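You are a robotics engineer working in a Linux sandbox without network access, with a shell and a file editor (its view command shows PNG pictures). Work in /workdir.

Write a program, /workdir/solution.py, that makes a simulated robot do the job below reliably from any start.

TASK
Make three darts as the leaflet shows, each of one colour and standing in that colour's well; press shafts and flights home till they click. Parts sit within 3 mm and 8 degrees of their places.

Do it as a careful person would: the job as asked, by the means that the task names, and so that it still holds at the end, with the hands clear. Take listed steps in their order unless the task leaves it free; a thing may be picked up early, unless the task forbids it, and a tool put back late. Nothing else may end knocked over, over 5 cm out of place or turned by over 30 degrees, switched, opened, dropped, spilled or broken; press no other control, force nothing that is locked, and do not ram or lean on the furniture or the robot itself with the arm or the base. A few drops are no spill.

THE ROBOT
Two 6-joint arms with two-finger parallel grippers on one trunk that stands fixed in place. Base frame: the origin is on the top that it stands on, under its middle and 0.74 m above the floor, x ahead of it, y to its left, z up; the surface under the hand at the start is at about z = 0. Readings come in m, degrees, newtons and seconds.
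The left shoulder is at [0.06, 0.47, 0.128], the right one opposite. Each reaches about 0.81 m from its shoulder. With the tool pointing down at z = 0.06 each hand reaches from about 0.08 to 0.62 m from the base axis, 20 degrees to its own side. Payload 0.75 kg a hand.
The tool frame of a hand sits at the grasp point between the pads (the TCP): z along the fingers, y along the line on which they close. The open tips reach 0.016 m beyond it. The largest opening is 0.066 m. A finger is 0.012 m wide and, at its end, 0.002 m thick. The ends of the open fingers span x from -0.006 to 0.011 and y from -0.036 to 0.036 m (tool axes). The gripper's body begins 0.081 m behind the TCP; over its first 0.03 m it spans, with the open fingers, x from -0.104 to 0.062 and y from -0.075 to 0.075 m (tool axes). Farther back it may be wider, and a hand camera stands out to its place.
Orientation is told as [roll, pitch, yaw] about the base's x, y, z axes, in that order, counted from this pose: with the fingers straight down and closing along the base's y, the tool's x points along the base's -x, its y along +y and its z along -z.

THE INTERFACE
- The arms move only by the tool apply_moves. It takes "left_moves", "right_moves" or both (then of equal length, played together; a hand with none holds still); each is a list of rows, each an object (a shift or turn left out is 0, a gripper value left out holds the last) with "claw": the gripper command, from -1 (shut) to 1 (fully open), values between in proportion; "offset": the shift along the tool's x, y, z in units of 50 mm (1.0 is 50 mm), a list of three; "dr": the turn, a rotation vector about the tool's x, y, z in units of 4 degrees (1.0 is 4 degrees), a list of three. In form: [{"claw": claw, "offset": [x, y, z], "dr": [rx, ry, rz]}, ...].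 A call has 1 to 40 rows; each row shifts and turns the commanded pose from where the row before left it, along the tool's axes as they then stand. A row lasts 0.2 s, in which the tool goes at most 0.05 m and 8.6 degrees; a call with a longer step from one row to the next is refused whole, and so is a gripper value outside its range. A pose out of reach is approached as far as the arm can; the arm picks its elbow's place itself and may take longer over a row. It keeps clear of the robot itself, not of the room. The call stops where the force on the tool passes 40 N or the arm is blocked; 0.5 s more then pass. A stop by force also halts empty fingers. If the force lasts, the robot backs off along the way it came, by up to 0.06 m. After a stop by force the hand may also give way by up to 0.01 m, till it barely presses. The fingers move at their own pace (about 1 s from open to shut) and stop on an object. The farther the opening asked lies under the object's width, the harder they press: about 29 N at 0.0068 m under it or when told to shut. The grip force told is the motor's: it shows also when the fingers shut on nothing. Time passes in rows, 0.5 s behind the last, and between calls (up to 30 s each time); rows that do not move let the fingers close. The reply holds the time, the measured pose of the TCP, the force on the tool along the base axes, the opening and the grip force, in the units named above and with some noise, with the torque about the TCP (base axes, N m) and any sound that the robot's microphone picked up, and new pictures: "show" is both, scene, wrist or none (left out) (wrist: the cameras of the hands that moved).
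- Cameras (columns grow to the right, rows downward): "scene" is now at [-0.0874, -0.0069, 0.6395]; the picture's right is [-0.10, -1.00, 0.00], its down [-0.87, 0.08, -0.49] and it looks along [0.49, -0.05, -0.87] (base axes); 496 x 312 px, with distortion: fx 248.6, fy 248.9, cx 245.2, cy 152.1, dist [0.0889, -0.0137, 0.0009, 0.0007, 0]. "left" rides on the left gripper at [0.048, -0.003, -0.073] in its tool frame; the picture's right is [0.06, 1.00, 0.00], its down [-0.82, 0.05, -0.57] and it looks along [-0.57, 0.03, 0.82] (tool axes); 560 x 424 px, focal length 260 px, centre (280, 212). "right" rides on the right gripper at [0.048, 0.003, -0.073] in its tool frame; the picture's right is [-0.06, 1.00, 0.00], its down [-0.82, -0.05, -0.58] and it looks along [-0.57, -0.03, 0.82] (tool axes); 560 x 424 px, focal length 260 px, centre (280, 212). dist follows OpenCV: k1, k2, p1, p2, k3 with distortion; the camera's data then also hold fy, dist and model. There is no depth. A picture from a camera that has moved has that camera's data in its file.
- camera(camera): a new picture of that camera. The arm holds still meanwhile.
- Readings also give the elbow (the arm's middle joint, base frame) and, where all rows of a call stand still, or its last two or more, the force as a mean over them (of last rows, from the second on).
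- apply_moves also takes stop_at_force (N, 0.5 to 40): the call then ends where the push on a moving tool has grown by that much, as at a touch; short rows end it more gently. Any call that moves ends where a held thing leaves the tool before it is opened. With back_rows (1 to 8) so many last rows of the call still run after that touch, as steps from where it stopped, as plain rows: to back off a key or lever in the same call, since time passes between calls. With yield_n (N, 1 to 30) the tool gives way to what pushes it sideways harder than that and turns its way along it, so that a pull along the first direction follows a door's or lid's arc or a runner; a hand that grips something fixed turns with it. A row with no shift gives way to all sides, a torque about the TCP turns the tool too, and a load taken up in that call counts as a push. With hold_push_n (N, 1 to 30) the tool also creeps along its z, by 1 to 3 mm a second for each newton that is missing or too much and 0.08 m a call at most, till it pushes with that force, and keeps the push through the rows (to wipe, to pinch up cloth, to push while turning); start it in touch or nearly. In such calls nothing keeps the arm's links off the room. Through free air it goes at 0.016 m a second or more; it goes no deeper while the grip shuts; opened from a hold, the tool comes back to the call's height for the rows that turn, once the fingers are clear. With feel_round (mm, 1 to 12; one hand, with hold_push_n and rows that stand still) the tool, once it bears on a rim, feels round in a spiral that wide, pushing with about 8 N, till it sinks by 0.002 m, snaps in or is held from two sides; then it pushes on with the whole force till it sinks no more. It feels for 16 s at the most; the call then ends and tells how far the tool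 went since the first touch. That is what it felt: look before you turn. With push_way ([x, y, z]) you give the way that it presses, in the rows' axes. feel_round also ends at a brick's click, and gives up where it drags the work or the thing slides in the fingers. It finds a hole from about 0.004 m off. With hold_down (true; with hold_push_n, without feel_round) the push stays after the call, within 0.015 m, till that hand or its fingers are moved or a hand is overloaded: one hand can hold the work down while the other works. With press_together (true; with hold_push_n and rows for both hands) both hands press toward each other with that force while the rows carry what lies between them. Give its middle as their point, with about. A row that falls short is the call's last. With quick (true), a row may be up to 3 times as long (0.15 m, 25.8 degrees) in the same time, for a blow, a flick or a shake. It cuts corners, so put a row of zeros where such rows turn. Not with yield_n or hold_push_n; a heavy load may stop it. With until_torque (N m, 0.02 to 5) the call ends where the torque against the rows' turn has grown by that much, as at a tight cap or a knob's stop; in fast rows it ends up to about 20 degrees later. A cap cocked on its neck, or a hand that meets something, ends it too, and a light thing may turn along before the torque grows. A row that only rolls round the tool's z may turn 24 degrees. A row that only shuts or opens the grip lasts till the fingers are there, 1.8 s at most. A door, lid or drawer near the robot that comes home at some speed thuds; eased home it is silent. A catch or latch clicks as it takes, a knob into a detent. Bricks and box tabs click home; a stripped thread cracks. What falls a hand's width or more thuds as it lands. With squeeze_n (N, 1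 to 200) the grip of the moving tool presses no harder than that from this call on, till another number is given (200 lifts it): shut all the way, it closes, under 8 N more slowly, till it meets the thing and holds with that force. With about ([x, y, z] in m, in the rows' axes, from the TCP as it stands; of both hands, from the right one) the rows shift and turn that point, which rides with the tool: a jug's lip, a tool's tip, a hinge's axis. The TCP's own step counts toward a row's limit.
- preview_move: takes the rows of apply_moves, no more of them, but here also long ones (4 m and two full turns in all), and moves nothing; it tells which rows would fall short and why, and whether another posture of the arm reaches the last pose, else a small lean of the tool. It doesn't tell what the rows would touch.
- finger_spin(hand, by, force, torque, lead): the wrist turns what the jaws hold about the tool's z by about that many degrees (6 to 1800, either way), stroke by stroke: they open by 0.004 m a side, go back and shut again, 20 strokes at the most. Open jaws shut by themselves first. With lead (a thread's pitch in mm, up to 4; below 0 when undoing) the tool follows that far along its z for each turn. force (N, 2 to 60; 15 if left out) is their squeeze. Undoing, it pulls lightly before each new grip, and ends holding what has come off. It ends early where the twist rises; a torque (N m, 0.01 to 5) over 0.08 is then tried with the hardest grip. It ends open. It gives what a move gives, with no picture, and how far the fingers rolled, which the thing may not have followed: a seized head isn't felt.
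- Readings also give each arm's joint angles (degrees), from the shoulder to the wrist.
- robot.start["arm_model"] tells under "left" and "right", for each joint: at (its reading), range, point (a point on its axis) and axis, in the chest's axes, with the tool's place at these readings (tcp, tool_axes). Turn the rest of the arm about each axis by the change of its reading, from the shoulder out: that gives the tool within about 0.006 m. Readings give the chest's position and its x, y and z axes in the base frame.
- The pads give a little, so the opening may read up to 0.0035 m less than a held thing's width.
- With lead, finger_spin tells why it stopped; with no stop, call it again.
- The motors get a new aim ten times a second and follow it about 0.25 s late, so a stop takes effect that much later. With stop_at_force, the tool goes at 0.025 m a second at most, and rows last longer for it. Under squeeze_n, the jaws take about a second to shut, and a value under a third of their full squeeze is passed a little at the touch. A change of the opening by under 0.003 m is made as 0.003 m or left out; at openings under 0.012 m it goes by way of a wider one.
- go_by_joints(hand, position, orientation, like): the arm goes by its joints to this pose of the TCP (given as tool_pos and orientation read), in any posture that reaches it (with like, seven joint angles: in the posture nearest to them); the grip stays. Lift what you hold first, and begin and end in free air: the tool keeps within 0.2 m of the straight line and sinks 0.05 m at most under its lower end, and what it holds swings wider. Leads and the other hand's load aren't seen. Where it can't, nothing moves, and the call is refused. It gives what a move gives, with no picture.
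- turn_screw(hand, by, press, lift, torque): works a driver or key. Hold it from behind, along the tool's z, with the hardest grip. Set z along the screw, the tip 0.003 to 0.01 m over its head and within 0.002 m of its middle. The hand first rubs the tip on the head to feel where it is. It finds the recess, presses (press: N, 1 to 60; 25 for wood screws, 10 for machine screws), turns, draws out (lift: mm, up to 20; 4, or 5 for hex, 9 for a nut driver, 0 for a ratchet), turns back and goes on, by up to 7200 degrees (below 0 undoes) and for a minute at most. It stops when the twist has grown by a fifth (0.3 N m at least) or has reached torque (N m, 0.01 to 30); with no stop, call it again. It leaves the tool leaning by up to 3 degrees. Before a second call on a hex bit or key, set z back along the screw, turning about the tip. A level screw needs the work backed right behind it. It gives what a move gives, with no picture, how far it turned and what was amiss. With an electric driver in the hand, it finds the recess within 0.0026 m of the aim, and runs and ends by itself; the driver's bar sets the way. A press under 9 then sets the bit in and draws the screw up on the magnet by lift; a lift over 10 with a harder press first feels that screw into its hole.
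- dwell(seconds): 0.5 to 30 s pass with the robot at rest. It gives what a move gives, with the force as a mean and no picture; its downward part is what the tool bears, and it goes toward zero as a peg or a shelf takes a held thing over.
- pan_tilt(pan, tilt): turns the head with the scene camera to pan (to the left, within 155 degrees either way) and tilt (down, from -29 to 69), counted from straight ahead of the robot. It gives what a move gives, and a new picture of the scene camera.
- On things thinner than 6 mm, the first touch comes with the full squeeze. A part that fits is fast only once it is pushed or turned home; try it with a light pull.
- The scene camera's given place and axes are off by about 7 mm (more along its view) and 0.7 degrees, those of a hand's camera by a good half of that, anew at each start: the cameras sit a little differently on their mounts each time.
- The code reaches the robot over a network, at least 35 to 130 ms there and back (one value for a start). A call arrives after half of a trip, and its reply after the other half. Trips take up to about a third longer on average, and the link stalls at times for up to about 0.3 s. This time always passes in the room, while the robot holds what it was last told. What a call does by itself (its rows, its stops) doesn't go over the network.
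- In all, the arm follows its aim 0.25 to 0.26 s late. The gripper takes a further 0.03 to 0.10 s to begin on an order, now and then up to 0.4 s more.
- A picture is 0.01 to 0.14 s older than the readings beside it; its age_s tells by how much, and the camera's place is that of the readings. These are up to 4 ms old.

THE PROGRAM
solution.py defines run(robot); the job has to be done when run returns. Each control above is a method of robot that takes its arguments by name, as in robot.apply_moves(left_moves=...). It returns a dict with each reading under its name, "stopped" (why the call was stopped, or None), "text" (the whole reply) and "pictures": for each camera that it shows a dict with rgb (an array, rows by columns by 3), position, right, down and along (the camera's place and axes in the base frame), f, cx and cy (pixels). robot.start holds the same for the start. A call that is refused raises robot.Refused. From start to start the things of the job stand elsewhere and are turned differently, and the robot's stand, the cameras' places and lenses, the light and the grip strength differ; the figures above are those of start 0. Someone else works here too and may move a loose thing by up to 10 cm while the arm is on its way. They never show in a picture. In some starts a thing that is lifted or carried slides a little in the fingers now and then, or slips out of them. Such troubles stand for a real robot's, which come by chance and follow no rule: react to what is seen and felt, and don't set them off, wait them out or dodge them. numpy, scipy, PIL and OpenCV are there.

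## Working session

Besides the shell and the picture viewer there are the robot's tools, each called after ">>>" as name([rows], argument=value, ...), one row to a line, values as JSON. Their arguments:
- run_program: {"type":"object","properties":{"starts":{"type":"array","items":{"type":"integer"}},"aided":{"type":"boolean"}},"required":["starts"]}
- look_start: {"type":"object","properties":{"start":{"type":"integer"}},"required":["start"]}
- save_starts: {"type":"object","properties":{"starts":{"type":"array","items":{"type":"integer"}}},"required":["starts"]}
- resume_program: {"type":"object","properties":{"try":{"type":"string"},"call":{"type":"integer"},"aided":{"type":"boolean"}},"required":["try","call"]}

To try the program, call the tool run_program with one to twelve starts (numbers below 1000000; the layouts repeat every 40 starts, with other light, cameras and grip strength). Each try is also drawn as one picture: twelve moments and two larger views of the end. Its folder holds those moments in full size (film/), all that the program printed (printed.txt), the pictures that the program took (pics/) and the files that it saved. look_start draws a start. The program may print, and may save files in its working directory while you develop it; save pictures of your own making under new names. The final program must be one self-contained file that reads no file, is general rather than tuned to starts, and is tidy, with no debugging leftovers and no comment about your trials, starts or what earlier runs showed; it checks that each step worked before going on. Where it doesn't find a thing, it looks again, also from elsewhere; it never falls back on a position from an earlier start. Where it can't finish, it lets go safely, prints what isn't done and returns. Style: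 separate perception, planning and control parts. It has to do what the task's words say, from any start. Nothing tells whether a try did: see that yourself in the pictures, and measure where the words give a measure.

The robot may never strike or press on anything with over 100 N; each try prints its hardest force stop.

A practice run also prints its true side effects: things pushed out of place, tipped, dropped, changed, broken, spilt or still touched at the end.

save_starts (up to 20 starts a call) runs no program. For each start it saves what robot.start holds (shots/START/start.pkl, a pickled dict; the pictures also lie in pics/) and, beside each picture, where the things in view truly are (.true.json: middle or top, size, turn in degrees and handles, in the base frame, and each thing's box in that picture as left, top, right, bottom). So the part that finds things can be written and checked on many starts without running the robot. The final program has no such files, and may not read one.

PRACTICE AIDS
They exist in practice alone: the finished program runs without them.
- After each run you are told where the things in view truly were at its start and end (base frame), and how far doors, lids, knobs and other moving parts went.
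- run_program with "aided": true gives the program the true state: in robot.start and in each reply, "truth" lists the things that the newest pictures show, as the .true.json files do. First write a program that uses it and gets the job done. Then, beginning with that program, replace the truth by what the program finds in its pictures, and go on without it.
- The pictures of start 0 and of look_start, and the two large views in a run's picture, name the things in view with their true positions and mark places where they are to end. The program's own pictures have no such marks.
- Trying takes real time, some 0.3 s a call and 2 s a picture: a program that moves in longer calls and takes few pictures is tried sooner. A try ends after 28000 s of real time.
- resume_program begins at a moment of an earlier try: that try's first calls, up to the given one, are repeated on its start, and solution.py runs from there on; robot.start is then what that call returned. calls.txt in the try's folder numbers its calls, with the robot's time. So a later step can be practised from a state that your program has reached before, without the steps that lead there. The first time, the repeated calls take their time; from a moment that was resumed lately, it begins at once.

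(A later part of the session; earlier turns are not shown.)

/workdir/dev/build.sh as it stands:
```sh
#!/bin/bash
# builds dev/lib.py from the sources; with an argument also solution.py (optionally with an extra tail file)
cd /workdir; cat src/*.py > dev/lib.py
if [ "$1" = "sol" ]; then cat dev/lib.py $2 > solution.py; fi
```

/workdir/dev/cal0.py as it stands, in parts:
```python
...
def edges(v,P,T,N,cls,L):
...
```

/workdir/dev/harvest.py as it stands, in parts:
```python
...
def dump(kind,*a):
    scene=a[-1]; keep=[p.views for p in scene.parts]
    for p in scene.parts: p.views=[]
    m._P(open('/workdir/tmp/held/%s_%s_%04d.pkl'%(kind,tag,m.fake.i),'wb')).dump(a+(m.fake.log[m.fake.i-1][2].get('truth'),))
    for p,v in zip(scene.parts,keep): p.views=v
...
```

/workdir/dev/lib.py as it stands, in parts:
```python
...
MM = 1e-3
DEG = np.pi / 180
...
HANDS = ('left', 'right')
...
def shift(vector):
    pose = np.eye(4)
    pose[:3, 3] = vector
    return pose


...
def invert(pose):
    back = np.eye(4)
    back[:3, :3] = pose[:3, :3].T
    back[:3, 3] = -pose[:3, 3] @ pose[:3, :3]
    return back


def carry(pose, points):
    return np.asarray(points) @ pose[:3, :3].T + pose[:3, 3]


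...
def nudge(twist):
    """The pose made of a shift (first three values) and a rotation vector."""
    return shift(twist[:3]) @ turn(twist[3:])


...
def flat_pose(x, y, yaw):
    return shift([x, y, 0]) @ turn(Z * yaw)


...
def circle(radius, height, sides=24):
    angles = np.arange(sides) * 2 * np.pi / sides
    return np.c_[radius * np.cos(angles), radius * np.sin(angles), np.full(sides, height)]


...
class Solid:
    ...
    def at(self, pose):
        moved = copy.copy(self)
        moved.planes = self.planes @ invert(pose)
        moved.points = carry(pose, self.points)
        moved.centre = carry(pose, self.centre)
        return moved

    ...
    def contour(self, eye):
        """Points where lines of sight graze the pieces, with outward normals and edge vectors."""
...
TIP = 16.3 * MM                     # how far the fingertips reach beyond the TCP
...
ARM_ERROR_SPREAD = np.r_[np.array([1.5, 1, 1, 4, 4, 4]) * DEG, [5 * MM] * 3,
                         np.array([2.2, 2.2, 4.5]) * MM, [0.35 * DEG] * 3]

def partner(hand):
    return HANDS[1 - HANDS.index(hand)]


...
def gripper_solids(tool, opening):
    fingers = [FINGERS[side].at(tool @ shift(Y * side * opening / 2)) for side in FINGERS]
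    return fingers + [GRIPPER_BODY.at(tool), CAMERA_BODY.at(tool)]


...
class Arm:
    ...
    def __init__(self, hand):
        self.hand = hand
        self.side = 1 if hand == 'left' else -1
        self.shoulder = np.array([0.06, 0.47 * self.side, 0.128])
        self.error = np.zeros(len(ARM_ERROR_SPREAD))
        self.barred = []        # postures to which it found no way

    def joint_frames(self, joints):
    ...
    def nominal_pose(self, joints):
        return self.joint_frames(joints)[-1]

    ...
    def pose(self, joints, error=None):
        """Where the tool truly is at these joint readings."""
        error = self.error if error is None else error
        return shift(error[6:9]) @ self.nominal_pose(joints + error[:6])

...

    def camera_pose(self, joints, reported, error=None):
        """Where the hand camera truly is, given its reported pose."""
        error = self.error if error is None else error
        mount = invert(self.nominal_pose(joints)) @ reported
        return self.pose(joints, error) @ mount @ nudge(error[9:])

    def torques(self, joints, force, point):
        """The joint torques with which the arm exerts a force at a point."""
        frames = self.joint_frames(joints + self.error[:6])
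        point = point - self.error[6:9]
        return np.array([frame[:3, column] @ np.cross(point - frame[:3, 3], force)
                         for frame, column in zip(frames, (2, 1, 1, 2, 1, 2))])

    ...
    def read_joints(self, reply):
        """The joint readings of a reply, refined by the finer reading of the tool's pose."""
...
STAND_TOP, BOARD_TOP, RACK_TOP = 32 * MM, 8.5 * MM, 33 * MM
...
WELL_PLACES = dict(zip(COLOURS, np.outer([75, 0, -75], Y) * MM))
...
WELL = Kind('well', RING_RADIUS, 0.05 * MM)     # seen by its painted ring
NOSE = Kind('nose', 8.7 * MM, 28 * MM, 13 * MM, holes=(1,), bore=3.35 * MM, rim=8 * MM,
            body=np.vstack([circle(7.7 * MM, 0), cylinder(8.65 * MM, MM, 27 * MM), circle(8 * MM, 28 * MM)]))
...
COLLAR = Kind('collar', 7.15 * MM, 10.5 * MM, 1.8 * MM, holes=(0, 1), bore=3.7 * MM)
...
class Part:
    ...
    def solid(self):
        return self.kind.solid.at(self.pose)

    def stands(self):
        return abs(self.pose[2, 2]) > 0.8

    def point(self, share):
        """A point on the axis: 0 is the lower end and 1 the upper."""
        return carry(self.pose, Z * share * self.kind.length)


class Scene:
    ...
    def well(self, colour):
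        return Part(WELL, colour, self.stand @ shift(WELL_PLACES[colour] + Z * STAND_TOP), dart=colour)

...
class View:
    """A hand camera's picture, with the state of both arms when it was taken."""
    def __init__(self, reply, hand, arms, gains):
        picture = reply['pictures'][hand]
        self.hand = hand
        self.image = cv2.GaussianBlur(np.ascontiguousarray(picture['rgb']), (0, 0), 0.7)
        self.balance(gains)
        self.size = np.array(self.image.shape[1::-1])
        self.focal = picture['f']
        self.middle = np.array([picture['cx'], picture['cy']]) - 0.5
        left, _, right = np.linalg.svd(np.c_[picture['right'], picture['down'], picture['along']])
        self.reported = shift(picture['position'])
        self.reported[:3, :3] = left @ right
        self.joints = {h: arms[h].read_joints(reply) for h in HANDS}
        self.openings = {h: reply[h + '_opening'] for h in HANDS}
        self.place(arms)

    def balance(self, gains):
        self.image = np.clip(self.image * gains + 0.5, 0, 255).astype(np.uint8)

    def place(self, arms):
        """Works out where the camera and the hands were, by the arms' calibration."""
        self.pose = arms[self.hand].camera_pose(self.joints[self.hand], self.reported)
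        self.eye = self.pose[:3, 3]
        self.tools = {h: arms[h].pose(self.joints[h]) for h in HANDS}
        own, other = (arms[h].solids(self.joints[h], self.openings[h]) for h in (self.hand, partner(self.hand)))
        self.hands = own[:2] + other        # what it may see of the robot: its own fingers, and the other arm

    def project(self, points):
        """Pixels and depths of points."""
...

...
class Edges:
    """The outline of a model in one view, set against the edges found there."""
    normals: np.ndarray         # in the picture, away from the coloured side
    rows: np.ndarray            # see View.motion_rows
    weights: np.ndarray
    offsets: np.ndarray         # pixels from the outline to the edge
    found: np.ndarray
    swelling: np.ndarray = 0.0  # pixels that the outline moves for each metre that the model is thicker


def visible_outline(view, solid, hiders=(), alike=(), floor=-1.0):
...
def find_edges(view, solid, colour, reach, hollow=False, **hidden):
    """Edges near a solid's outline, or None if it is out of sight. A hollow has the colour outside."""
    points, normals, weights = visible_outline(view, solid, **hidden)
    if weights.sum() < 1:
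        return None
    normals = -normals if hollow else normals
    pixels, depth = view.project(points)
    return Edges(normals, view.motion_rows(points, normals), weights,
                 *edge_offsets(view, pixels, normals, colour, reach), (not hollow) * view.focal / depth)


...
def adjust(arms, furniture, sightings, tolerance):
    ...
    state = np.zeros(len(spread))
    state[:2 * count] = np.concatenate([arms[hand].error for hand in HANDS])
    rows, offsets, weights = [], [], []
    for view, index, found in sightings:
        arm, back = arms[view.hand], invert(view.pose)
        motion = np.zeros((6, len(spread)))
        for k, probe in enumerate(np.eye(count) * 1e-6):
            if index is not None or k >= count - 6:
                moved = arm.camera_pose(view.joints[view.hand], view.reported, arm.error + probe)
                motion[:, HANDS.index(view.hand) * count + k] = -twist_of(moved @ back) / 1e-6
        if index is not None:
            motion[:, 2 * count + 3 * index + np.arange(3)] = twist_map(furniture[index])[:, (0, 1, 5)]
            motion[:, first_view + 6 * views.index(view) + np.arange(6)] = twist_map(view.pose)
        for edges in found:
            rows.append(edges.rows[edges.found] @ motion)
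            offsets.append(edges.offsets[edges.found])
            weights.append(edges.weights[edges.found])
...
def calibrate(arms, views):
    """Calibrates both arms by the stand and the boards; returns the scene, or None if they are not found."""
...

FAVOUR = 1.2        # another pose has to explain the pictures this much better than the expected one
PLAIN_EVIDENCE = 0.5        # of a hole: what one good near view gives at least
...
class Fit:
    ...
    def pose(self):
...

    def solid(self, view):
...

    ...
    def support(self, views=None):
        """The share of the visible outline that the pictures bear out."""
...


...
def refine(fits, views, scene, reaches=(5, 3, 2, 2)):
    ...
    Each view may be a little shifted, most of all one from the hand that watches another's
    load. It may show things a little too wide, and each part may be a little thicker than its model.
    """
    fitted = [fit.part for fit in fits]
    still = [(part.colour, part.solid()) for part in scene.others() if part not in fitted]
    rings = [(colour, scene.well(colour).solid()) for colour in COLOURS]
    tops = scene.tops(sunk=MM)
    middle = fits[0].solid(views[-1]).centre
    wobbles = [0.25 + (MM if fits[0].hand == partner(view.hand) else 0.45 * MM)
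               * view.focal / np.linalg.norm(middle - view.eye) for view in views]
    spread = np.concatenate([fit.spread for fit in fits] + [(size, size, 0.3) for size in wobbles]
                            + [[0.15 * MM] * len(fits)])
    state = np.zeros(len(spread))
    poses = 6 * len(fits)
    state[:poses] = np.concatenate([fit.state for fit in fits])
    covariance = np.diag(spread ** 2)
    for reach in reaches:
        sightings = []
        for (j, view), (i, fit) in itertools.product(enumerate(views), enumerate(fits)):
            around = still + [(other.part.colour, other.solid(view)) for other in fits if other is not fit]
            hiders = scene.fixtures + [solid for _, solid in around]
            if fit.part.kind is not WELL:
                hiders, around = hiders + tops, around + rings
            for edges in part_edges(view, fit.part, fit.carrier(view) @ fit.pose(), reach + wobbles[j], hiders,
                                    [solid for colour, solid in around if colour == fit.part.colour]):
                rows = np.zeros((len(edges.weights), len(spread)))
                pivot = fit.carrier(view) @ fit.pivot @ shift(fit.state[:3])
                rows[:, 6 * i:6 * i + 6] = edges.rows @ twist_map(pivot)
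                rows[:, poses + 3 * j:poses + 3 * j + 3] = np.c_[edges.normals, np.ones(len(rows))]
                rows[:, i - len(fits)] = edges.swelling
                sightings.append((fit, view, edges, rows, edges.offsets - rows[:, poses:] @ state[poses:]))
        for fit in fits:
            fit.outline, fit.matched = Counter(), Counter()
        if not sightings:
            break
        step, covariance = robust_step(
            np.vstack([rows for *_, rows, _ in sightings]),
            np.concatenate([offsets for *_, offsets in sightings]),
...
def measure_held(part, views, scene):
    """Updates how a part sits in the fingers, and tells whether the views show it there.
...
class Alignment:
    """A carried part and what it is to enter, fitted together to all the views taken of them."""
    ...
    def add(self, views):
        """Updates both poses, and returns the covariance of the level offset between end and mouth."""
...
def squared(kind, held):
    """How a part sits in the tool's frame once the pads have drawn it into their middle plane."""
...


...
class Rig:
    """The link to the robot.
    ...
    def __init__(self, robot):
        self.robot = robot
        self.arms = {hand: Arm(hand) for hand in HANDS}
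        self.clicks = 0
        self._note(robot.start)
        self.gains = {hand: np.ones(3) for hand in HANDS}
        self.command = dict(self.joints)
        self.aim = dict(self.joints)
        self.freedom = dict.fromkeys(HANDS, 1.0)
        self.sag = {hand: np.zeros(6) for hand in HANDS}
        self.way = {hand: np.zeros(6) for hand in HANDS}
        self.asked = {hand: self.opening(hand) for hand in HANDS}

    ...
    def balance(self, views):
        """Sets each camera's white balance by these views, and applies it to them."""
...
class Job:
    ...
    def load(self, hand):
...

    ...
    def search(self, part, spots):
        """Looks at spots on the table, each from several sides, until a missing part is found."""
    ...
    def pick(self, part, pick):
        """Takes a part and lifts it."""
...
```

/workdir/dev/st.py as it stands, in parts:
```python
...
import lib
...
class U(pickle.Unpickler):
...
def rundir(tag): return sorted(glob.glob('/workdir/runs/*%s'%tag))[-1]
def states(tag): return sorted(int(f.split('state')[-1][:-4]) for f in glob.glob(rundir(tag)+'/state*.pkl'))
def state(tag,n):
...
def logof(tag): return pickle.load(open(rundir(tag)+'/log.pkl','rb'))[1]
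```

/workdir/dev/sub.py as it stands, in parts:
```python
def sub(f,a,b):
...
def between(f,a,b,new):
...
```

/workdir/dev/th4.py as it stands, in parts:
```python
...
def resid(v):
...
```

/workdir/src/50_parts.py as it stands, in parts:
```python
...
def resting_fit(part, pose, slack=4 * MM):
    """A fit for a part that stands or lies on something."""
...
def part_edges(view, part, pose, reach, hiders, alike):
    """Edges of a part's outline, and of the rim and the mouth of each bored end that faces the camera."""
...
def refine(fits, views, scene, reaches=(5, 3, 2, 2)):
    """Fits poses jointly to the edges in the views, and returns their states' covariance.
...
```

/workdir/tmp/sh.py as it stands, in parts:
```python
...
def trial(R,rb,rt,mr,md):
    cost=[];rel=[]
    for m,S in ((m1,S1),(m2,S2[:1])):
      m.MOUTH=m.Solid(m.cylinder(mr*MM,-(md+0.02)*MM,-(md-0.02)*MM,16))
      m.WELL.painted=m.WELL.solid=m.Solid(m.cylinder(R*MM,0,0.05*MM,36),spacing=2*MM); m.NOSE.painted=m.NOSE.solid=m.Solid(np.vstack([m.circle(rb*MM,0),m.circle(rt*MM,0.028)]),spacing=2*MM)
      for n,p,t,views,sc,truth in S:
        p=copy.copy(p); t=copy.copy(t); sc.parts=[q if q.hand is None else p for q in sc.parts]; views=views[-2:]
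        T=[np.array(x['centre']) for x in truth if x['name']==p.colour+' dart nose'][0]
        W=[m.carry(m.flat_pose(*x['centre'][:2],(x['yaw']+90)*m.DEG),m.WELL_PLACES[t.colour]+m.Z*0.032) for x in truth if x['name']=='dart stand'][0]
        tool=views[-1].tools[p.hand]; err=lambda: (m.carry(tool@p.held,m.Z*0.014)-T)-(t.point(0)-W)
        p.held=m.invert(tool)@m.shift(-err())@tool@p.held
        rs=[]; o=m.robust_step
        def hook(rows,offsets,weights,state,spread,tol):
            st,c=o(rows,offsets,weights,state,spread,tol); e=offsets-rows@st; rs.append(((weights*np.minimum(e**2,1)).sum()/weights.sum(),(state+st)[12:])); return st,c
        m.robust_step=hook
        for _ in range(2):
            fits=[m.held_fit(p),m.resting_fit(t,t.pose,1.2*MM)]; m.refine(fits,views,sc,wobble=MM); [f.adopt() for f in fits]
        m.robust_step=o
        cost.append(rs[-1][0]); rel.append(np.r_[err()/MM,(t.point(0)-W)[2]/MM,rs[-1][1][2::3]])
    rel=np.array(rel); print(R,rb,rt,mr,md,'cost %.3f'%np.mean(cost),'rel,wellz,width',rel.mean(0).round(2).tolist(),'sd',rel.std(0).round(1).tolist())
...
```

```bash
cd /workdir && cp -r src tmp/src_v5 && cat > tmp/e.py <<'E'
from sub import *
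sub('20_arm','''        self.barred = []        # postures to which it found no way
''','''        self.mount = None       # the camera's nominal pose in the tool's frame
        self.barred = []        # postures to which it found no way
''')
between('20_arm','    def camera_pose(','    def torques(','''    def read_mount(self, reply):
        """Notes where the camera is said to ride on the hand."""
        picture = reply['pictures'][self.hand]
        left, _, right = np.linalg.svd(np.c_[picture['right'], picture['down'], picture['along']])
        camera = shift(picture['position'])
        camera[:3, :3] = left @ right
        self.mount = invert(self.nominal_pose(self.read_joints(reply))) @ camera

    def camera_pose(self, joints, error=None):
        """Where the hand camera truly is at these joint readings."""
        error = self.error if error is None else error
        return self.pose(joints, error) @ self.mount @ nudge(error[9:])

''')
sub('20_arm','np.array([2.2, 2.2, 4.5]) * MM','np.array([2.5, 2.5, 4.5]) * MM')
between('40_pictures',"        left, _, right = np.linalg.svd","        self.joints = {h","")
sub('40_pictures','camera_pose(self.joints[self.hand], self.reported)','camera_pose(self.joints[self.hand])')
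sub('45_calibration','view.joints[view.hand], view.reported, arm','view.joints[view.hand], arm')
sub('70_rig','''        self.clicks = 0
''','''        for arm in self.arms.values():
            arm.read_mount(robot.start)
        self.clicks = 0
''')
E
cat dev/sub.py; dev/py tmp/e.py && dev/build.sh && cat > dev/recal.py <<'E'
"""Re-does a logged try's first survey with the present code."""
from st import *
import types
def recal(tag):
    start,log=pickle.load(open(rundir(tag)+'/log.pkl','rb'))
    rig=Rig(types.SimpleNamespace(start=start)); n=states(tag)[0]
    views=[View(r,h,rig.arms,rig.gains[h]) for _,_,r in log[:n] for h in HANDS if h in (r.get('pictures') or {})]
    rig.balance(views); scene=calibrate(rig.arms,views)
    return rig,scene,views,log
if __name__=='__main__':
  from th4 import resid
  for tag in sys.argv[1:]:
    rig,scene,views,log=recal(tag)
    for h in HANDS:
        groups={'open':[],'mid':[],'held':[]}
        for i,(name,k,r) in enumerate(log):
            if h in (r.get('pictures') or {}) and i%2==0:
                v=View(r,h,rig.arms,rig.gains[h]); x=resid(v)
                if x is not None: groups['open' if v.openings[h]>0.06 else 'held' if r[h+'_grip_force']>10 else 'mid'].append(x)
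        print(tag,h,'mount',rig.arms[h].error[9:12]/MM,*['%s n%d %s sd%s'%(g,len(x),np.median(x,axis=0),1.48*np.median(np.abs(x-np.median(x,axis=0)),axis=0)[:2]) for g,x in groups.items() if x])
E
dev/py dev/recal.py 032_start12 032_start11 032_start14 032_start15 032_start16 032_start17
```

```text
def sub(f,a,b):
    f='/workdir/'+f; s=open(f).read(); assert s.count(a)==1,(f,a,s.count(a)); open(f,'w').write(s.replace(a,b))
def between(f,a,b,new):
    f='/workdir/'+f; s=open(f).read(); i=s.index(a); j=s.index(b,i) if b else len(s); open(f,'w').write(s[:i]+new+s[j:])Traceback (most recent call last):
  File "/workdir/tmp/e.py", line 2, in <module>
    sub('20_arm','''        self.barred = []        # postures to which it found no way
    ~~~^^^^^^^^^^^^^^^^^^^^^^^^^^^^^^^^^^^^^^^^^^^^^^^^^^^^^^^^^^^^^^^^^^^^^^^^^^^^^^^^
    ''','''        self.mount = None       # the camera's nominal pose in the tool's frame
    ^^^^^^^^^^^^^^^^^^^^^^^^^^^^^^^^^^^^^^^^^^^^^^^^^^^^^^^^^^^^^^^^^^^^^^^^^^^^^^^^^^^^^^
            self.barred = []        # postures to which it found no way
            ^^^^^^^^^^^^^^^^^^^^^^^^^^^^^^^^^^^^^^^^^^^^^^^^^^^^^^^^^^^
    ''')
    ^^^^
  File "/workdir/dev/sub.py", line 2, in sub
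    f='/workdir/'+f; s=open(f).read(); assert s.count(a)==1,(f,a,s.count(a)); open(f,'w').write(s.replace(a,b))
                       ~~~~^^^
FileNotFoundError: [Errno 2] No such file or directory: '/workdir/20_arm'
python3.13: can't open file '/workdir/dev/recal.py': [Errno 2] No such file or directory
```

```bash
cd /workdir && cat > dev/sub.py <<'E'
def _p(f): return '/workdir/'+f if '/' in f else '/workdir/src/%s.py'%f
def sub(f,a,b):
    f=_p(f); s=open(f).read(); assert s.count(a)==1,(f,a,s.count(a)); open(f,'w').write(s.replace(a,b))
def between(f,a,b,new):
    f=_p(f); s=open(f).read(); i=s.index(a); j=s.index(b,i) if b else len(s); open(f,'w').write(s[:i]+new+s[j:])
E
dev/py tmp/e.py && dev/build.sh; cat > dev/recal.py <<'E'
"""Re-does a logged try's first survey with the present code."""
from st import *
import types
def recal(tag):
    start,log=pickle.load(open(rundir(tag)+'/log.pkl','rb'))
    rig=Rig(types.SimpleNamespace(start=start)); n=states(tag)[0]
    views=[View(r,h,rig.arms,rig.gains[h]) for _,_,r in log[:n] for h in HANDS if h in (r.get('pictures') or {})]
    rig.balance(views); scene=calibrate(rig.arms,views)
    return rig,scene,views,log
if __name__=='__main__':
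  from th4 import resid
  for tag in sys.argv[1:]:
    rig,scene,views,log=recal(tag)
    for h in HANDS:
        groups={'open':[],'mid':[],'held':[]}
        for i,(name,k,r) in enumerate(log):
            if h in (r.get('pictures') or {}) and i%2==0:
                v=View(r,h,rig.arms,rig.gains[h]); x=resid(v)
                if x is not None: groups['open' if v.openings[h]>0.06 else 'held' if r[h+'_grip_force']>10 else 'mid'].append(x)
        print(tag,h,'mount',rig.arms[h].error[9:12]/MM,*['%s n%d %s sd%s'%(g,len(x),np.median(x,axis=0),1.48*np.median(np.abs(x-np.median(x,axis=0)),axis=0)[:2]) for g,x in groups.items() if x])
E
dev/py dev/recal.py 032_start12 032_start11 032_start14 032_start15 032_start16 032_start17
```

```text
032_start12 left mount [-2.7 -0.3 -0.7] open n59 [-0.  -0.   0.1  0.1] sd[0.  0.1] mid n9 [0.2 0.1 0.2 0.3] sd[0.1 0.1] held n2 [-0.4  1.   2.2  0.2] sd[0.  0.1]
032_start12 right mount [-3.   0.3 -6.3] open n50 [0.  0.1 0.1 0.1] sd[0.  0.1] mid n9 [0.  0.2 0.2 0.3] sd[0.1 0.1] held n16 [0.  0.1 0.1 0.2] sd[0.1 0.1]
032_start11 left mount [ 0.8 -1.1  2.2] open n21 [0.  0.  0.1 0.1] sd[0.  0.1] mid n9 [-0.   0.1  0.3  0.3] sd[0.  0.1] held n1 [0.  0.9 1.5 0.2] sd[0. 0.]
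032_start11 right mount [-1.7  0.9  1.4] open n9 [ 0.  -0.   0.   0.1] sd[0.  0.1] mid n4 [ 0.1 -0.   0.1  0.3] sd[0.  0.1] held n14 [0.2 0.5 0.8 0.4] sd[0.9 0.3]
032_start14 left mount [-0.1 -3.4  4.6] open n68 [0.  0.1 0.1 0.1] sd[0.  0.1] mid n5 [-0.   0.2  0.1  0.3] sd[0. 0.] held n3 [-0.3  1.1  1.9  0.2] sd[0. 0.]
032_start14 right mount [ 3.9  0.8 -8.4] open n77 [ 0.  -0.   0.1  0.1] sd[0. 0.] mid n4 [-0.1  0.1 -0.1  0.2] sd[0.1 0.1] held n8 [-0.1  0.3  0.3  0.2] sd[0.4 0.3]
032_start15 left mount [ 2.3 -4.4  1.2] open n15 [-0.  -0.1  0.   0.1] sd[0. 0.] mid n10 [-0.1  0.1  0.1  0.3] sd[0.1 0.1] held n2 [ 0.1 -0.6 -1.7  0.2] sd[0.4 0.9]
032_start15 right mount [-0.2  0.8 -3.2] open n15 [-0.  -0.1  0.1  0.1] sd[0. 0.] mid n5 [ 0.  -0.   0.2  0.2] sd[0.1 0.1] held n10 [-0.2  0.3  0.6  0.5] sd[0.6 0.3]
032_start16 left mount [ 2.  -0.5  1.3] open n12 [0.  0.  0.  0.1] sd[0.  0.1] mid n11 [-0.1  0.1  0.3  0.3] sd[0.1 0.1] held n3 [0.  0.1 0.1 0.1] sd[0.2 0.3]
032_start16 right mount [-0.9  4.2 -0.4] open n15 [ 0.  -0.   0.   0.1] sd[0. 0.] mid n5 [-0.  -0.   0.1  0.2] sd[0. 0.] held n4 [0.3 0.4 0.8 0.2] sd[0.3 0.2]
032_start17 left mount [ 4.2 -2.   1. ] open n32 [ 0.1 -0.  -0.1  0.1] sd[0.1 0.1] mid n3 [-0.   0.1  0.2  0.3] sd[0.1 0.1] held n4 [-0.6  0.5  0.9  0.2] sd[0.5 0.6]
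032_start17 right mount [ 3.2 -1.3 -4.8] open n20 [0.  0.1 0.1 0.1] sd[0.1 0.1] mid n11 [-0.1  0.2  0.2  0.3] sd[0.1 0.1] held n23 [-0.2  0.2 -0.2  0.4] sd[0.8 0.3]
```

```bash
cd /workdir && cat > dev/mkline.py <<'E'
"""Stores the logged line-ups with a fresh calibration."""
from st import *
from recal import recal
import re,os,io
class P(pickle.Pickler):
    def persistent_id(s,o):
        if isinstance(o,type) and getattr(lib,o.__name__,None) is o: return o.__name__
        if isinstance(o,Kind): return o.name.upper()
os.makedirs('/workdir/tmp/line',exist_ok=True)
for tag in sys.argv[1:]:
    rig,scene,_,log=recal(tag); L=open(rundir(tag)+'/trace.txt').read().split('\n')
    calls=[]
    for l in L:
        w=l.split()
        if len(w)<3 or not w[0].isdigit(): continue
        if 'held first' in l: calls=[]
        if 'line up' in l: calls.append(int(w[0])); old=l
        if w[2]=='saved' and calls and calls[-1]==int(w[0]):
            s=state(tag,calls[-1])
            if len(s)<4: continue
            job,part,goal,_=s; sc=job.scene; T=scene.stand@invert(sc.stand); sc.stand=scene.stand
            for p in sc.parts:
                p.views=[]
                if p.dart: p.pose=T@p.pose
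            tg=goal.target; tg.views=[]
            if tg.kind is WELL: tg=sc.well(tg.colour)
            B=[(n,[View(log[n-1][2],h,rig.arms,rig.gains[h]) for h in (part.hand,partner(part.hand))],log[n-1][2].get('truth')) for n in calls]
            rel=re.search(r'REL \[(.*?)\]',old)
            P(open('/workdir/tmp/line/%s_%04d_%s.pkl'%(tag,calls[-1],part.kind.name),'wb')).dump((part,tg,sc,B,rel and np.array(rel[1].split(),float)))
            calls=[]
E
cat > dev/tline.py <<'E'
from st import *
import os
if 'SET' in os.environ: exec(os.environ['SET'],lib.__dict__)
def err(p,pose,truth):
    c=carry(pose,Z*p.kind.length/2)
    if p.kind is WELL: T=[carry(flat_pose(*t['centre'][:2],(t['yaw']+90)*DEG),WELL_PLACES[p.colour]+Z*STAND_TOP) for t in truth if t['name']=='dart stand']
    else: T=[np.array(t['centre']) for t in truth if p.kind.name in t['name'] and p.colour in t['name']]
    return min((c-t for t in T),key=np.linalg.norm)/MM if T else np.full(3,np.nan)
def test(f):
    part,tg,sc,B,old=U(open(f,'rb')).load()
    part.held=squared(part.kind,part.held)
    if not measure_held(part,B[0][1],sc): return None,old
    al=Alignment(part,tg,sc)
    for n,views,truth in B:
        try: cov=al.add(views)
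        except Setback: return None,old
    return np.r_[err(part,views[0].tools[part.hand]@part.held,truth)-err(tg,tg.pose,truth),al.fits[0].support(views),al.fits[1].support(views),np.sqrt(np.linalg.eigvalsh(cov))[1]/MM],old
if __name__=='__main__':
  np.set_printoptions(precision=2)
  for kind in sys.argv[1].split(','):
    E=[];O=[];bad=[]
    for f in sorted(glob.glob('/workdir/tmp/line/*%s.pkl'%kind)):
        e,old=test(f); tag=f.split('start')[-1][:7]
        if e is None: bad.append(tag+'!'); continue
        if old is None or np.isnan(e).any(): continue
        E.append(e);O.append(old)
        if kind!='flight' and (np.hypot(*e[:2])>1.8 or abs(e[2])>2.5): bad.append('%s(%.1f,%.1f,%.1f)'%(tag,*e[:3]))
    E,O=np.array(E),np.array(O)
    print(kind,len(E),'old rms',np.sqrt((O**2).mean(0)),'new rms',np.sqrt((E[:,:3]**2).mean(0)),'mean',E.mean(0),*bad)
E
time dev/py dev/mkline.py 032_start11 032_start12 032_start14 032_start15 032_start16 032_start17 032_start18 032_start19 && ls tmp/line | wc -l && time dev/py dev/tline.py nose,shaft,collar,flight
```

```text
108
nose 25 old rms [0.66 0.5  0.44] new rms [0.6  0.51 0.47] mean [-0.3   0.08 -0.35  0.75  0.93  0.22]
shaft 24 old rms [0.74 0.64 1.3 ] new rms [0.73 0.77 1.51] mean [-0.05  0.24  1.37  0.96  0.71  0.19] 11_0260(1.1,-0.6,3.0)
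collar 30 old rms [1.37 1.2  2.97] new rms [1.24 1.07 2.46] mean [-0.18 -0.27  1.42  0.86  0.95  0.33] 11_0368(-2.2,-0.3,8.7) 11_0405(-1.6,2.1,2.7) 12_0369(3.9,0.6,5.5) 17_0441(-1.9,-3.2,4.5) 18_0382(-2.4,-3.0,3.2) 18_0411(-2.6,-2.1,3.6)
flight 29 old rms [3.04 4.36 1.11] new rms [2.86 4.37 1.03] mean [-1.08 -3.71  0.86  0.63  0.93  0.16]
real	0m26.043s
user	0m31.906s
sys	0m2.391s

real	1m14.342s
user	1m25.236s
sys	0m0.241s
```

```bash
cd /workdir && cat > dev/vline.py <<'E'
from tline import *
import cv2
def crop(v,part,tg,R=32,S=5,fingers=True):
    tool=v.tools[part.hand]; pose=tool@part.held
    c=v.project(carry(tool,Z*TIP))[0]
    R=int(R*0.085/np.linalg.norm(tool[:3,3]-v.eye)*1.2); S=320/(2*R)
    M=np.array([[S,0,(R-c[0])*S],[0,S,(R-c[1])*S]])
    t=cv2.warpAffine(v.image[...,::-1],M,(320,320),flags=cv2.INTER_CUBIC)
    for so,col in [(part.kind.solid.at(pose),(255,255,255)),(tg.solid(),(0,255,255))]+[(s,(0,255,0)) for s in gripper_solids(tool,v.openings[part.hand])[:2*fingers]]:
        for q in v.project(so.contour(v.eye)[0])[0]:
            x,y=(M@np.r_[q,1]).round().astype(int); cv2.circle(t,(int(x),int(y)),1,col,-1)
    return t
if __name__=='__main__':
  T=[]
  for k in sys.argv[1:]:
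    part,tg,sc,B,old=U(open(glob.glob('/workdir/tmp/line/*start%s*'%k)[0],'rb')).load()
    part.held=squared(part.kind,part.held); measure_held(part,B[0][1],sc); al=Alignment(part,tg,sc)
    for n,views,truth in B: al.add(views)
    print(k,part.held[:3,3]/MM,part.held[:3,2])
    T.append(np.vstack([crop(v,part,tg) for v in B[-1][1]]))
  cv2.imwrite('/workdir/tmp/a.png',np.hstack(T))
E
dev/py dev/vline.py 11_0368 11_0405 17_0441 18_0382 18_0411
```

```text
11_0368 [ 4.9  0.1 10.6] [-0. -0. -1.]
11_0405 [ 4.4  0.  12.3] [-0.2 -0.  -1. ]
17_0441 [11.   0.1 12. ] [-0.4  0.  -0.9]
18_0382 [12.5  0.1 12.7] [-0.5 -0.  -0.9]
18_0411 [12.3 -0.1 13.2] [-0.5 -0.  -0.9]
```

View /workdir/tmp/a.png

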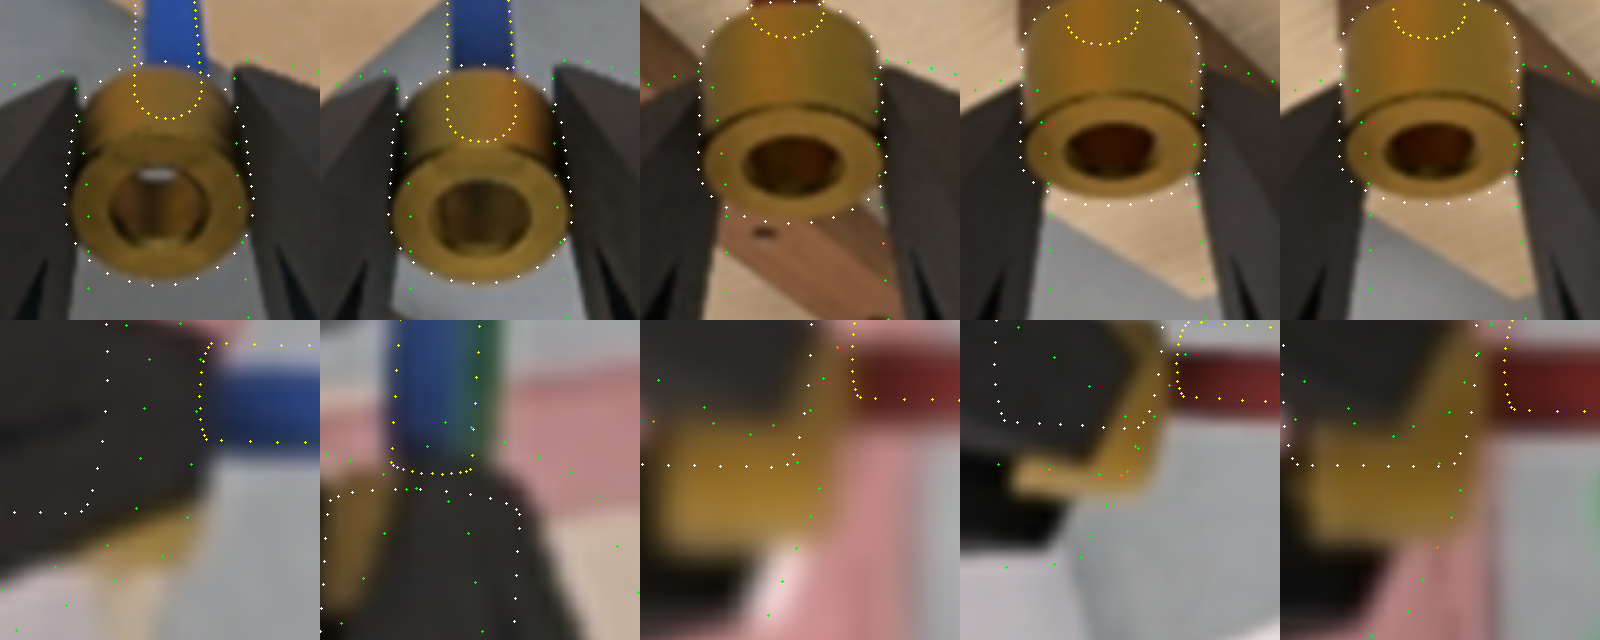

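```bash
cd /workdir && cat > tmp/e.py <<'E'
from sub import *
sub('40_pictures','''    swelling: np.ndarray = 0.0  # pixels that the outline moves for each metre that the model is thicker
''','''    swelling: np.ndarray = 0.0  # pixels that the outline moves for each metre that the model is thicker
    hollow: bool = False        # whether it is the edge of a hole
''')
sub('40_pictures','(not hollow) * view.focal / depth)','view.focal / depth, hollow)')
sub('50_parts','''    wobbles = [0.25 + (MM if fits[0].hand == partner(view.hand) else 0.45 * MM)
               * view.focal / np.linalg.norm(middle - view.eye) for view in views]
    spread = np.concatenate([fit.spread for fit in fits] + [(size, size, 0.3) for size in wobbles]
                            + [[0.15 * MM] * len(fits)])
''','''    wobbles = [0.25 + {view.hand: K['own'], partner(view.hand): K['watch'], None: 0.45}[fits[0].hand] * MM
               * view.focal / np.linalg.norm(middle - view.eye) for view in views]
    spread = np.concatenate([fit.spread for fit in fits] + [(size, size, K['wide']) for size in wobbles]
                            + [[K['swell'] * MM, K['mouth'] * MM] * len(fits)])
''')
sub('50_parts','rows[:, i - len(fits)] = edges.swelling','rows[:, 2 * (i - len(fits)) + edges.hollow] = edges.swelling')
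sub('50_parts','''FAVOUR = 1.2''','''K = dict(own=0.15, watch=1.0, wide=0.3, swell=0.15, mouth=0.4)
FAVOUR = 1.2''')
sub('dev/tline.py','''    if not measure_held(part,B[0][1],sc): return None,old
''','''    for _ in range(2):
        if not measure_held(part,B[0][1],sc): return None,old
''')
E
dev/py tmp/e.py && dev/build.sh && (dev/py dev/tline.py collar & SET="K.update(swell=0.05,wide=0.15)" dev/py dev/tline.py collar; wait); dev/py - <<'E'
from st import *
log=logof('032_start12')
print([t for t in log[355][2]['truth'] if 'collar' in t['name']][0])
E
```

```text
collar 30 old rms [1.37 1.2  2.97] new rms [1.24 1.1  1.93] mean [ 0.14 -0.42  1.38  0.86  0.95  0.35] 11_0368(-0.2,0.7,4.1) 12_0325(3.6,-0.5,1.7) 12_0402(-1.7,-3.1,3.9) 17_0441(-1.2,-2.2,3.6) 17_0525(-1.3,-0.3,3.1) 18_0382(-2.3,-3.0,3.8) 18_0411(-1.9,-1.3,2.7) 19_0286(2.4,-0.8,1.9) 19_0348(0.4,0.3,3.1)
collar 30 old rms [1.37 1.2  2.97] new rms [0.99 0.9  1.74] mean [-0.05 -0.27  1.12  0.87  0.95  0.37] 11_0368(-0.4,0.7,4.4) 12_0325(3.1,-0.4,1.3) 17_0441(-1.6,-2.8,4.2) 17_0525(-1.4,-0.3,3.2) 18_0382(-1.8,-2.2,2.5) 18_0411(-2.2,-1.8,3.2) 19_0348(0.4,0.3,3.0)
{'name': 'brass collar', 'centre': [0.264, -0.016, 0.185], 'size': [0.015, 0.014, 0.011], 'yaw': 117.0, 'tilt': 2, 'foot_top_z': [0.18, 0.191]}
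```

```bash
cd /workdir && cat > dev/tsize.py <<'E'
"""Apparent sizes of resting collars and noses from the two looks of a pick."""
from st import *
from recal import recal
import re
np.set_printoptions(precision=2)
R={'collar':[],'nose':[]}
for tag in sys.argv[1:]:
    rig,scene,views0,log=recal(tag); L=open(rundir(tag)+'/trace.txt').read().split('\n'); calls=[]
    for l in L:
        w=l.split()
        if ' by ' in l: kind={'collar':COLLAR,'nose':NOSE}.get(w[3]); col=w[2]; hand=w[5]; calls=[]
        if 'DETOUR' in l: kind=None
        if ' reach ' in l: calls.append(int(w[0]))
        if ' grip ' in l and kind and len(calls)>1:
            V=[View(log[n-1][2],hand,rig.arms,rig.gains[hand]) for n in calls]
            sc=state(tag,calls[0])[0].scene; tip=carry(V[-1].tools[hand],Z*TIP)
            part=min((p for p in sc.parts if p.kind is kind and p.pose is not None),key=lambda p:np.linalg.norm(p.point(0.5)-tip))
            if np.linalg.norm(part.point(0.5)-tip)>0.025: continue
            fit=resting_fit(part,part.pose); fit.spread[2]=3*MM; refine([fit],V[:1],sc); refine([fit],V,sc)
            if fit.support()<0.6: continue
            v=V[-1]; pose=fit.pose(); row=[]
            # radial offsets of each kind of edge with the pose left free across the view
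            for e in part_edges(v,part,pose,2,[],[]):
                if e.found.sum()<8: row.append(np.nan); continue
                A=np.c_[e.normals,np.ones(len(e.normals))][e.found]; o=e.offsets[e.found]; wt=np.ones(len(o))
                for _ in range(5):
                    x=np.linalg.lstsq(np.r_[A*wt[:,None],np.eye(3)[:2]],np.r_[o*wt,0,0],rcond=None)[0]; wt=1/np.sqrt(1+((o-A@x)/0.4)**2)
                row.append(x[2]/e.swelling.mean()/MM)
            row=(row+[np.nan]*3)[:3]; R[kind.name].append(row)
            if kind is COLLAR: print(tag,calls,'stands' if part.stands() else 'lies',np.array(row),(invert(v.tools[hand])@pose)[:3,3]/MM,'%.2f'%fit.support())
for k,r in R.items(): print(k,len(r),np.nanmedian(r,axis=0),np.nanstd(r,axis=0))
E
sed -i "s/None: 0.45}/None: K['rest']}/; s/K = dict(own/K = dict(rest=0.45, own/" src/50_parts.py; dev/build.sh; sed -i "s/^np.set_printoptions(precision=2)$/np.set_printoptions(precision=2); lib.K.update(rest=0.1,swell=0.5,mouth=0.6)/" dev/tsize.py; dev/py dev/tsize.py 032_start11 032_start12 032_start14 032_start15 032_start16 032_start17 032_start18 032_start19
```

```text
032_start11 [300, 304] stands [0.23 0.14  nan] [10.67 -0.53 15.42] 0.94
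032_start11 [334, 338] stands [ 0.42  0.5  -0.49] [ 0.84 -1.06 18.23] 0.88
032_start11 [420, 423] stands [-0.13 -0.17 -0.16] [ 8.6   0.73 15.14] 0.97
032_start12 [309, 312] stands [0.16 0.09  nan] [11.77  0.31 14.62] 0.95
032_start12 [342, 347] stands [0.19 0.22 0.19] [ 1.67 -0.97 18.62] 0.89
032_start12 [386, 389] stands [ 0.   -0.04 -0.01] [ 9.2   0.47 15.16] 0.96
032_start14 [296, 299] stands [ 0.02 -0.02   nan] [11.53  0.68 15.18] 0.96
032_start14 [330, 333] stands [ 0.26  0.26 -0.32] [-0.64 -0.42 18.16] 0.82
032_start14 [364, 367] stands [-0.18 -0.19 -0.11] [ 8.53  1.2  17.35] 0.90
032_start14 [398, 403] lies [-0.06  0.12   nan] [12.96  1.24 11.67] 0.84
032_start15 [243, 246] stands [0.01 0.    nan] [11.81  0.61 14.72] 0.91
032_start15 [293, 296] stands [-0.13 -0.15 -0.27] [ 5.01 -0.11 15.16] 0.89
032_start15 [324, 327] stands [0.17 0.12 0.22] [ 7.78  0.74 17.28] 0.97
032_start16 [275, 278] stands [0.23 0.17  nan] [ 9.64 -0.37 16.17] 0.94
032_start16 [314, 318, 320] stands [-0.13 -0.06 -0.35] [ 4.33  0.16 17.44] 0.73
032_start16 [347, 350, 353] stands [ 0.03 -0.01 -0.23] [ 9.29 -0.27 17.31] 0.96
032_start17 [336, 342] stands [ 0.06 -0.01   nan] [12.14 -2.43 14.45] 0.97
032_start17 [372, 379, 383] stands [0.12 0.04  nan] [10.74 -0.31 16.85] 0.96
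032_start17 [415, 420] stands [ 0.06 -0.09  0.28] [ 9.91  1.13 14.76] 0.90
032_start17 [472, 479] stands [-0.14 -0.17 -0.16] [ 6.64  1.12 18.77] 0.93
032_start18 [279, 284] stands [0.19 0.14  nan] [11.05 -1.52 16.74] 0.95
032_start18 [315, 320, 322] stands [ 0.21  0.11 -0.19] [ 2.02 -0.71 18.81] 0.84
032_start18 [353, 357] stands [ 0.13  0.04 -0.09] [10.15  0.17 16.95] 0.94
032_start19 [265, 268] stands [0.22 0.11  nan] [10.29 -1.73 15.33] 0.93
032_start19 [322, 325] stands [ 0.09 -0.04 -0.02] [ 2.05  0.54 15.75] 0.87
032_start19 [364, 369] stands [0.26 0.23  nan] [ 9.76  1.48 17.18] 0.93
collar 26 [ 0.1   0.04 -0.16] [0.15 0.15 0.21]
nose 20 [ 0.19  0.05 -0.15] [0.25 0.3  0.31]
```

```bash
cd /workdir && cat > dev/vfing.py <<'E'
from tline import *
import cv2
F=sorted(glob.glob('/workdir/tmp/line/*shaft.pkl')+glob.glob('/workdir/tmp/line/*nose.pkl')); T=[]
for f in F[::5][:10]:
    part,tg,sc,B,old=U(open(f,'rb')).load(); v=B[0][1][1]; tool=v.tools[part.hand]
    c=v.project(carry(tool,Z*0))[0]; R=0.035*v.focal/np.linalg.norm(tool[:3,3]-v.eye); S=320/(2*R)
    M=np.array([[S,0,(R-c[0])*S],[0,S,(R-c[1])*S]])
    t=cv2.warpAffine((255*(v.image[...,::-1]/255)**0.6).astype(np.uint8),M,(320,320),flags=cv2.INTER_CUBIC)
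    for so,col in [(part.kind.solid.at(tool@part.held),(255,255,255))]+[(s,(0,255,0)) for s in gripper_solids(tool,v.openings[part.hand])[:2]]:
        for q in v.project(so.contour(v.eye)[0])[0]:
            x,y=(M@np.r_[q,1]).round().astype(int); cv2.circle(t,(int(x),int(y)),1,col,-1)
    T.append(t)
cv2.imwrite('/workdir/tmp/a.png',np.vstack([np.hstack(T[:5]),np.hstack(T[5:])]))
E
dev/py dev/vfing.py; sed -n '/^class Solid/,$p' src/10_geometry.py
```

```text
class Solid:
    """A union of convex pieces, each given by its corners.

    It is kept as bounding planes and as points along the edges. Each point
    knows the two planes that meet there and the length of edge it stands for.
    """

    def __init__(self, *pieces, spacing=4 * MM):
        planes, points, faces, lengths, self.starts = [], [], [], [], []
        for corners in pieces:
            hull = ConvexHull(corners)
            own, face = np.unique(hull.equations.round(6) + 0.0, axis=0, return_inverse=True)
            face = face.ravel() + len(planes)
            self.starts.append(len(planes))
            planes.extend(own)
            for i, k in zip(*np.nonzero(face[:, None] < face[hull.neighbors])):
                a, b = corners[np.delete(hull.simplices[i], k)]
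                length = np.linalg.norm(b - a)
                count = int(length / spacing) + 1
                points.extend(a + np.outer(np.arange(count) + 0.5, b - a) / count)
                faces += [(face[i], face[hull.neighbors[i, k]])] * count
                lengths += [length / count] * count
        self.planes, self.faces, self.lengths = map(np.array, (planes, faces, lengths))
        self.points = np.vstack([points, *pieces])
        self.piece_ends = len(points) + np.cumsum([0] + [len(corners) for corners in pieces])
        self.centre = (self.points.min(0) + self.points.max(0)) / 2
        self.radius = np.linalg.norm(self.points - self.centre, axis=1).max()

    def at(self, pose):
        moved = copy.copy(self)
        moved.planes = self.planes @ invert(pose)
        moved.points = carry(pose, self.points)
        moved.centre = carry(pose, self.centre)
        return moved

    def pieces(self):
        return np.split(self.points, self.piece_ends)[1:-1]

    def distance(self, points):
        """A lower bound of each point's distance, negative inside."""
        heights = self.planes[:, :3] @ points.T + self.planes[:, 3:]
        return np.maximum.reduceat(heights, self.starts).min(0)

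    def gap(self, other, enough):
        """The room between two solids, reckoned up to `enough`."""
        if np.linalg.norm(self.centre - other.centre) > self.radius + other.radius + enough:
            return enough
        for a, b in ((self, other), (other, self)):
            near = ((a.points - b.centre) ** 2).sum(1) < (b.radius + enough) ** 2
            if near.any():
                enough = min(enough, b.distance(a.points[near]).min())
        return enough

    def blocks(self, eye, points, margin=0.0, upto=1.0):
        """Which lines of sight meet the solid, followed `upto` times as far as their points."""
        rays = points - eye
        towards = self.centre - eye
        hit = towards @ towards - (unit(rays) @ towards) ** 2 < (self.radius + margin) ** 2
        if hit.any():
            slopes = self.planes[:, :3] @ rays[hit].T + 1e-12
            crossings = (margin - self.planes @ np.r_[eye, 1])[:, None] / slopes
            enter = np.maximum.reduceat(np.where(slopes < 0, crossings, 0), self.starts)
            leave = np.minimum.reduceat(np.where(slopes > 0, crossings, upto), self.starts)
            hit[hit] = (np.maximum(enter, 0) < np.minimum(leave, upto)).any(0)
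        return hit

    def contour(self, eye):
        """Points where lines of sight graze the pieces, with outward normals and edge vectors."""
        facing = self.planes @ np.r_[eye, 1] > 0
        kept = np.nonzero(facing[self.faces[:, 0]] != facing[self.faces[:, 1]])[0]
        first, second = self.planes[self.faces[kept].T, :3]
        along = unit(np.cross(first, second))
        outward = unit(np.cross(along, self.points[kept] - eye))
        outward *= np.sign((outward * (first + second)).sum(1, keepdims=True))
        return self.points[kept], outward, along * self.lengths[kept, None]
```

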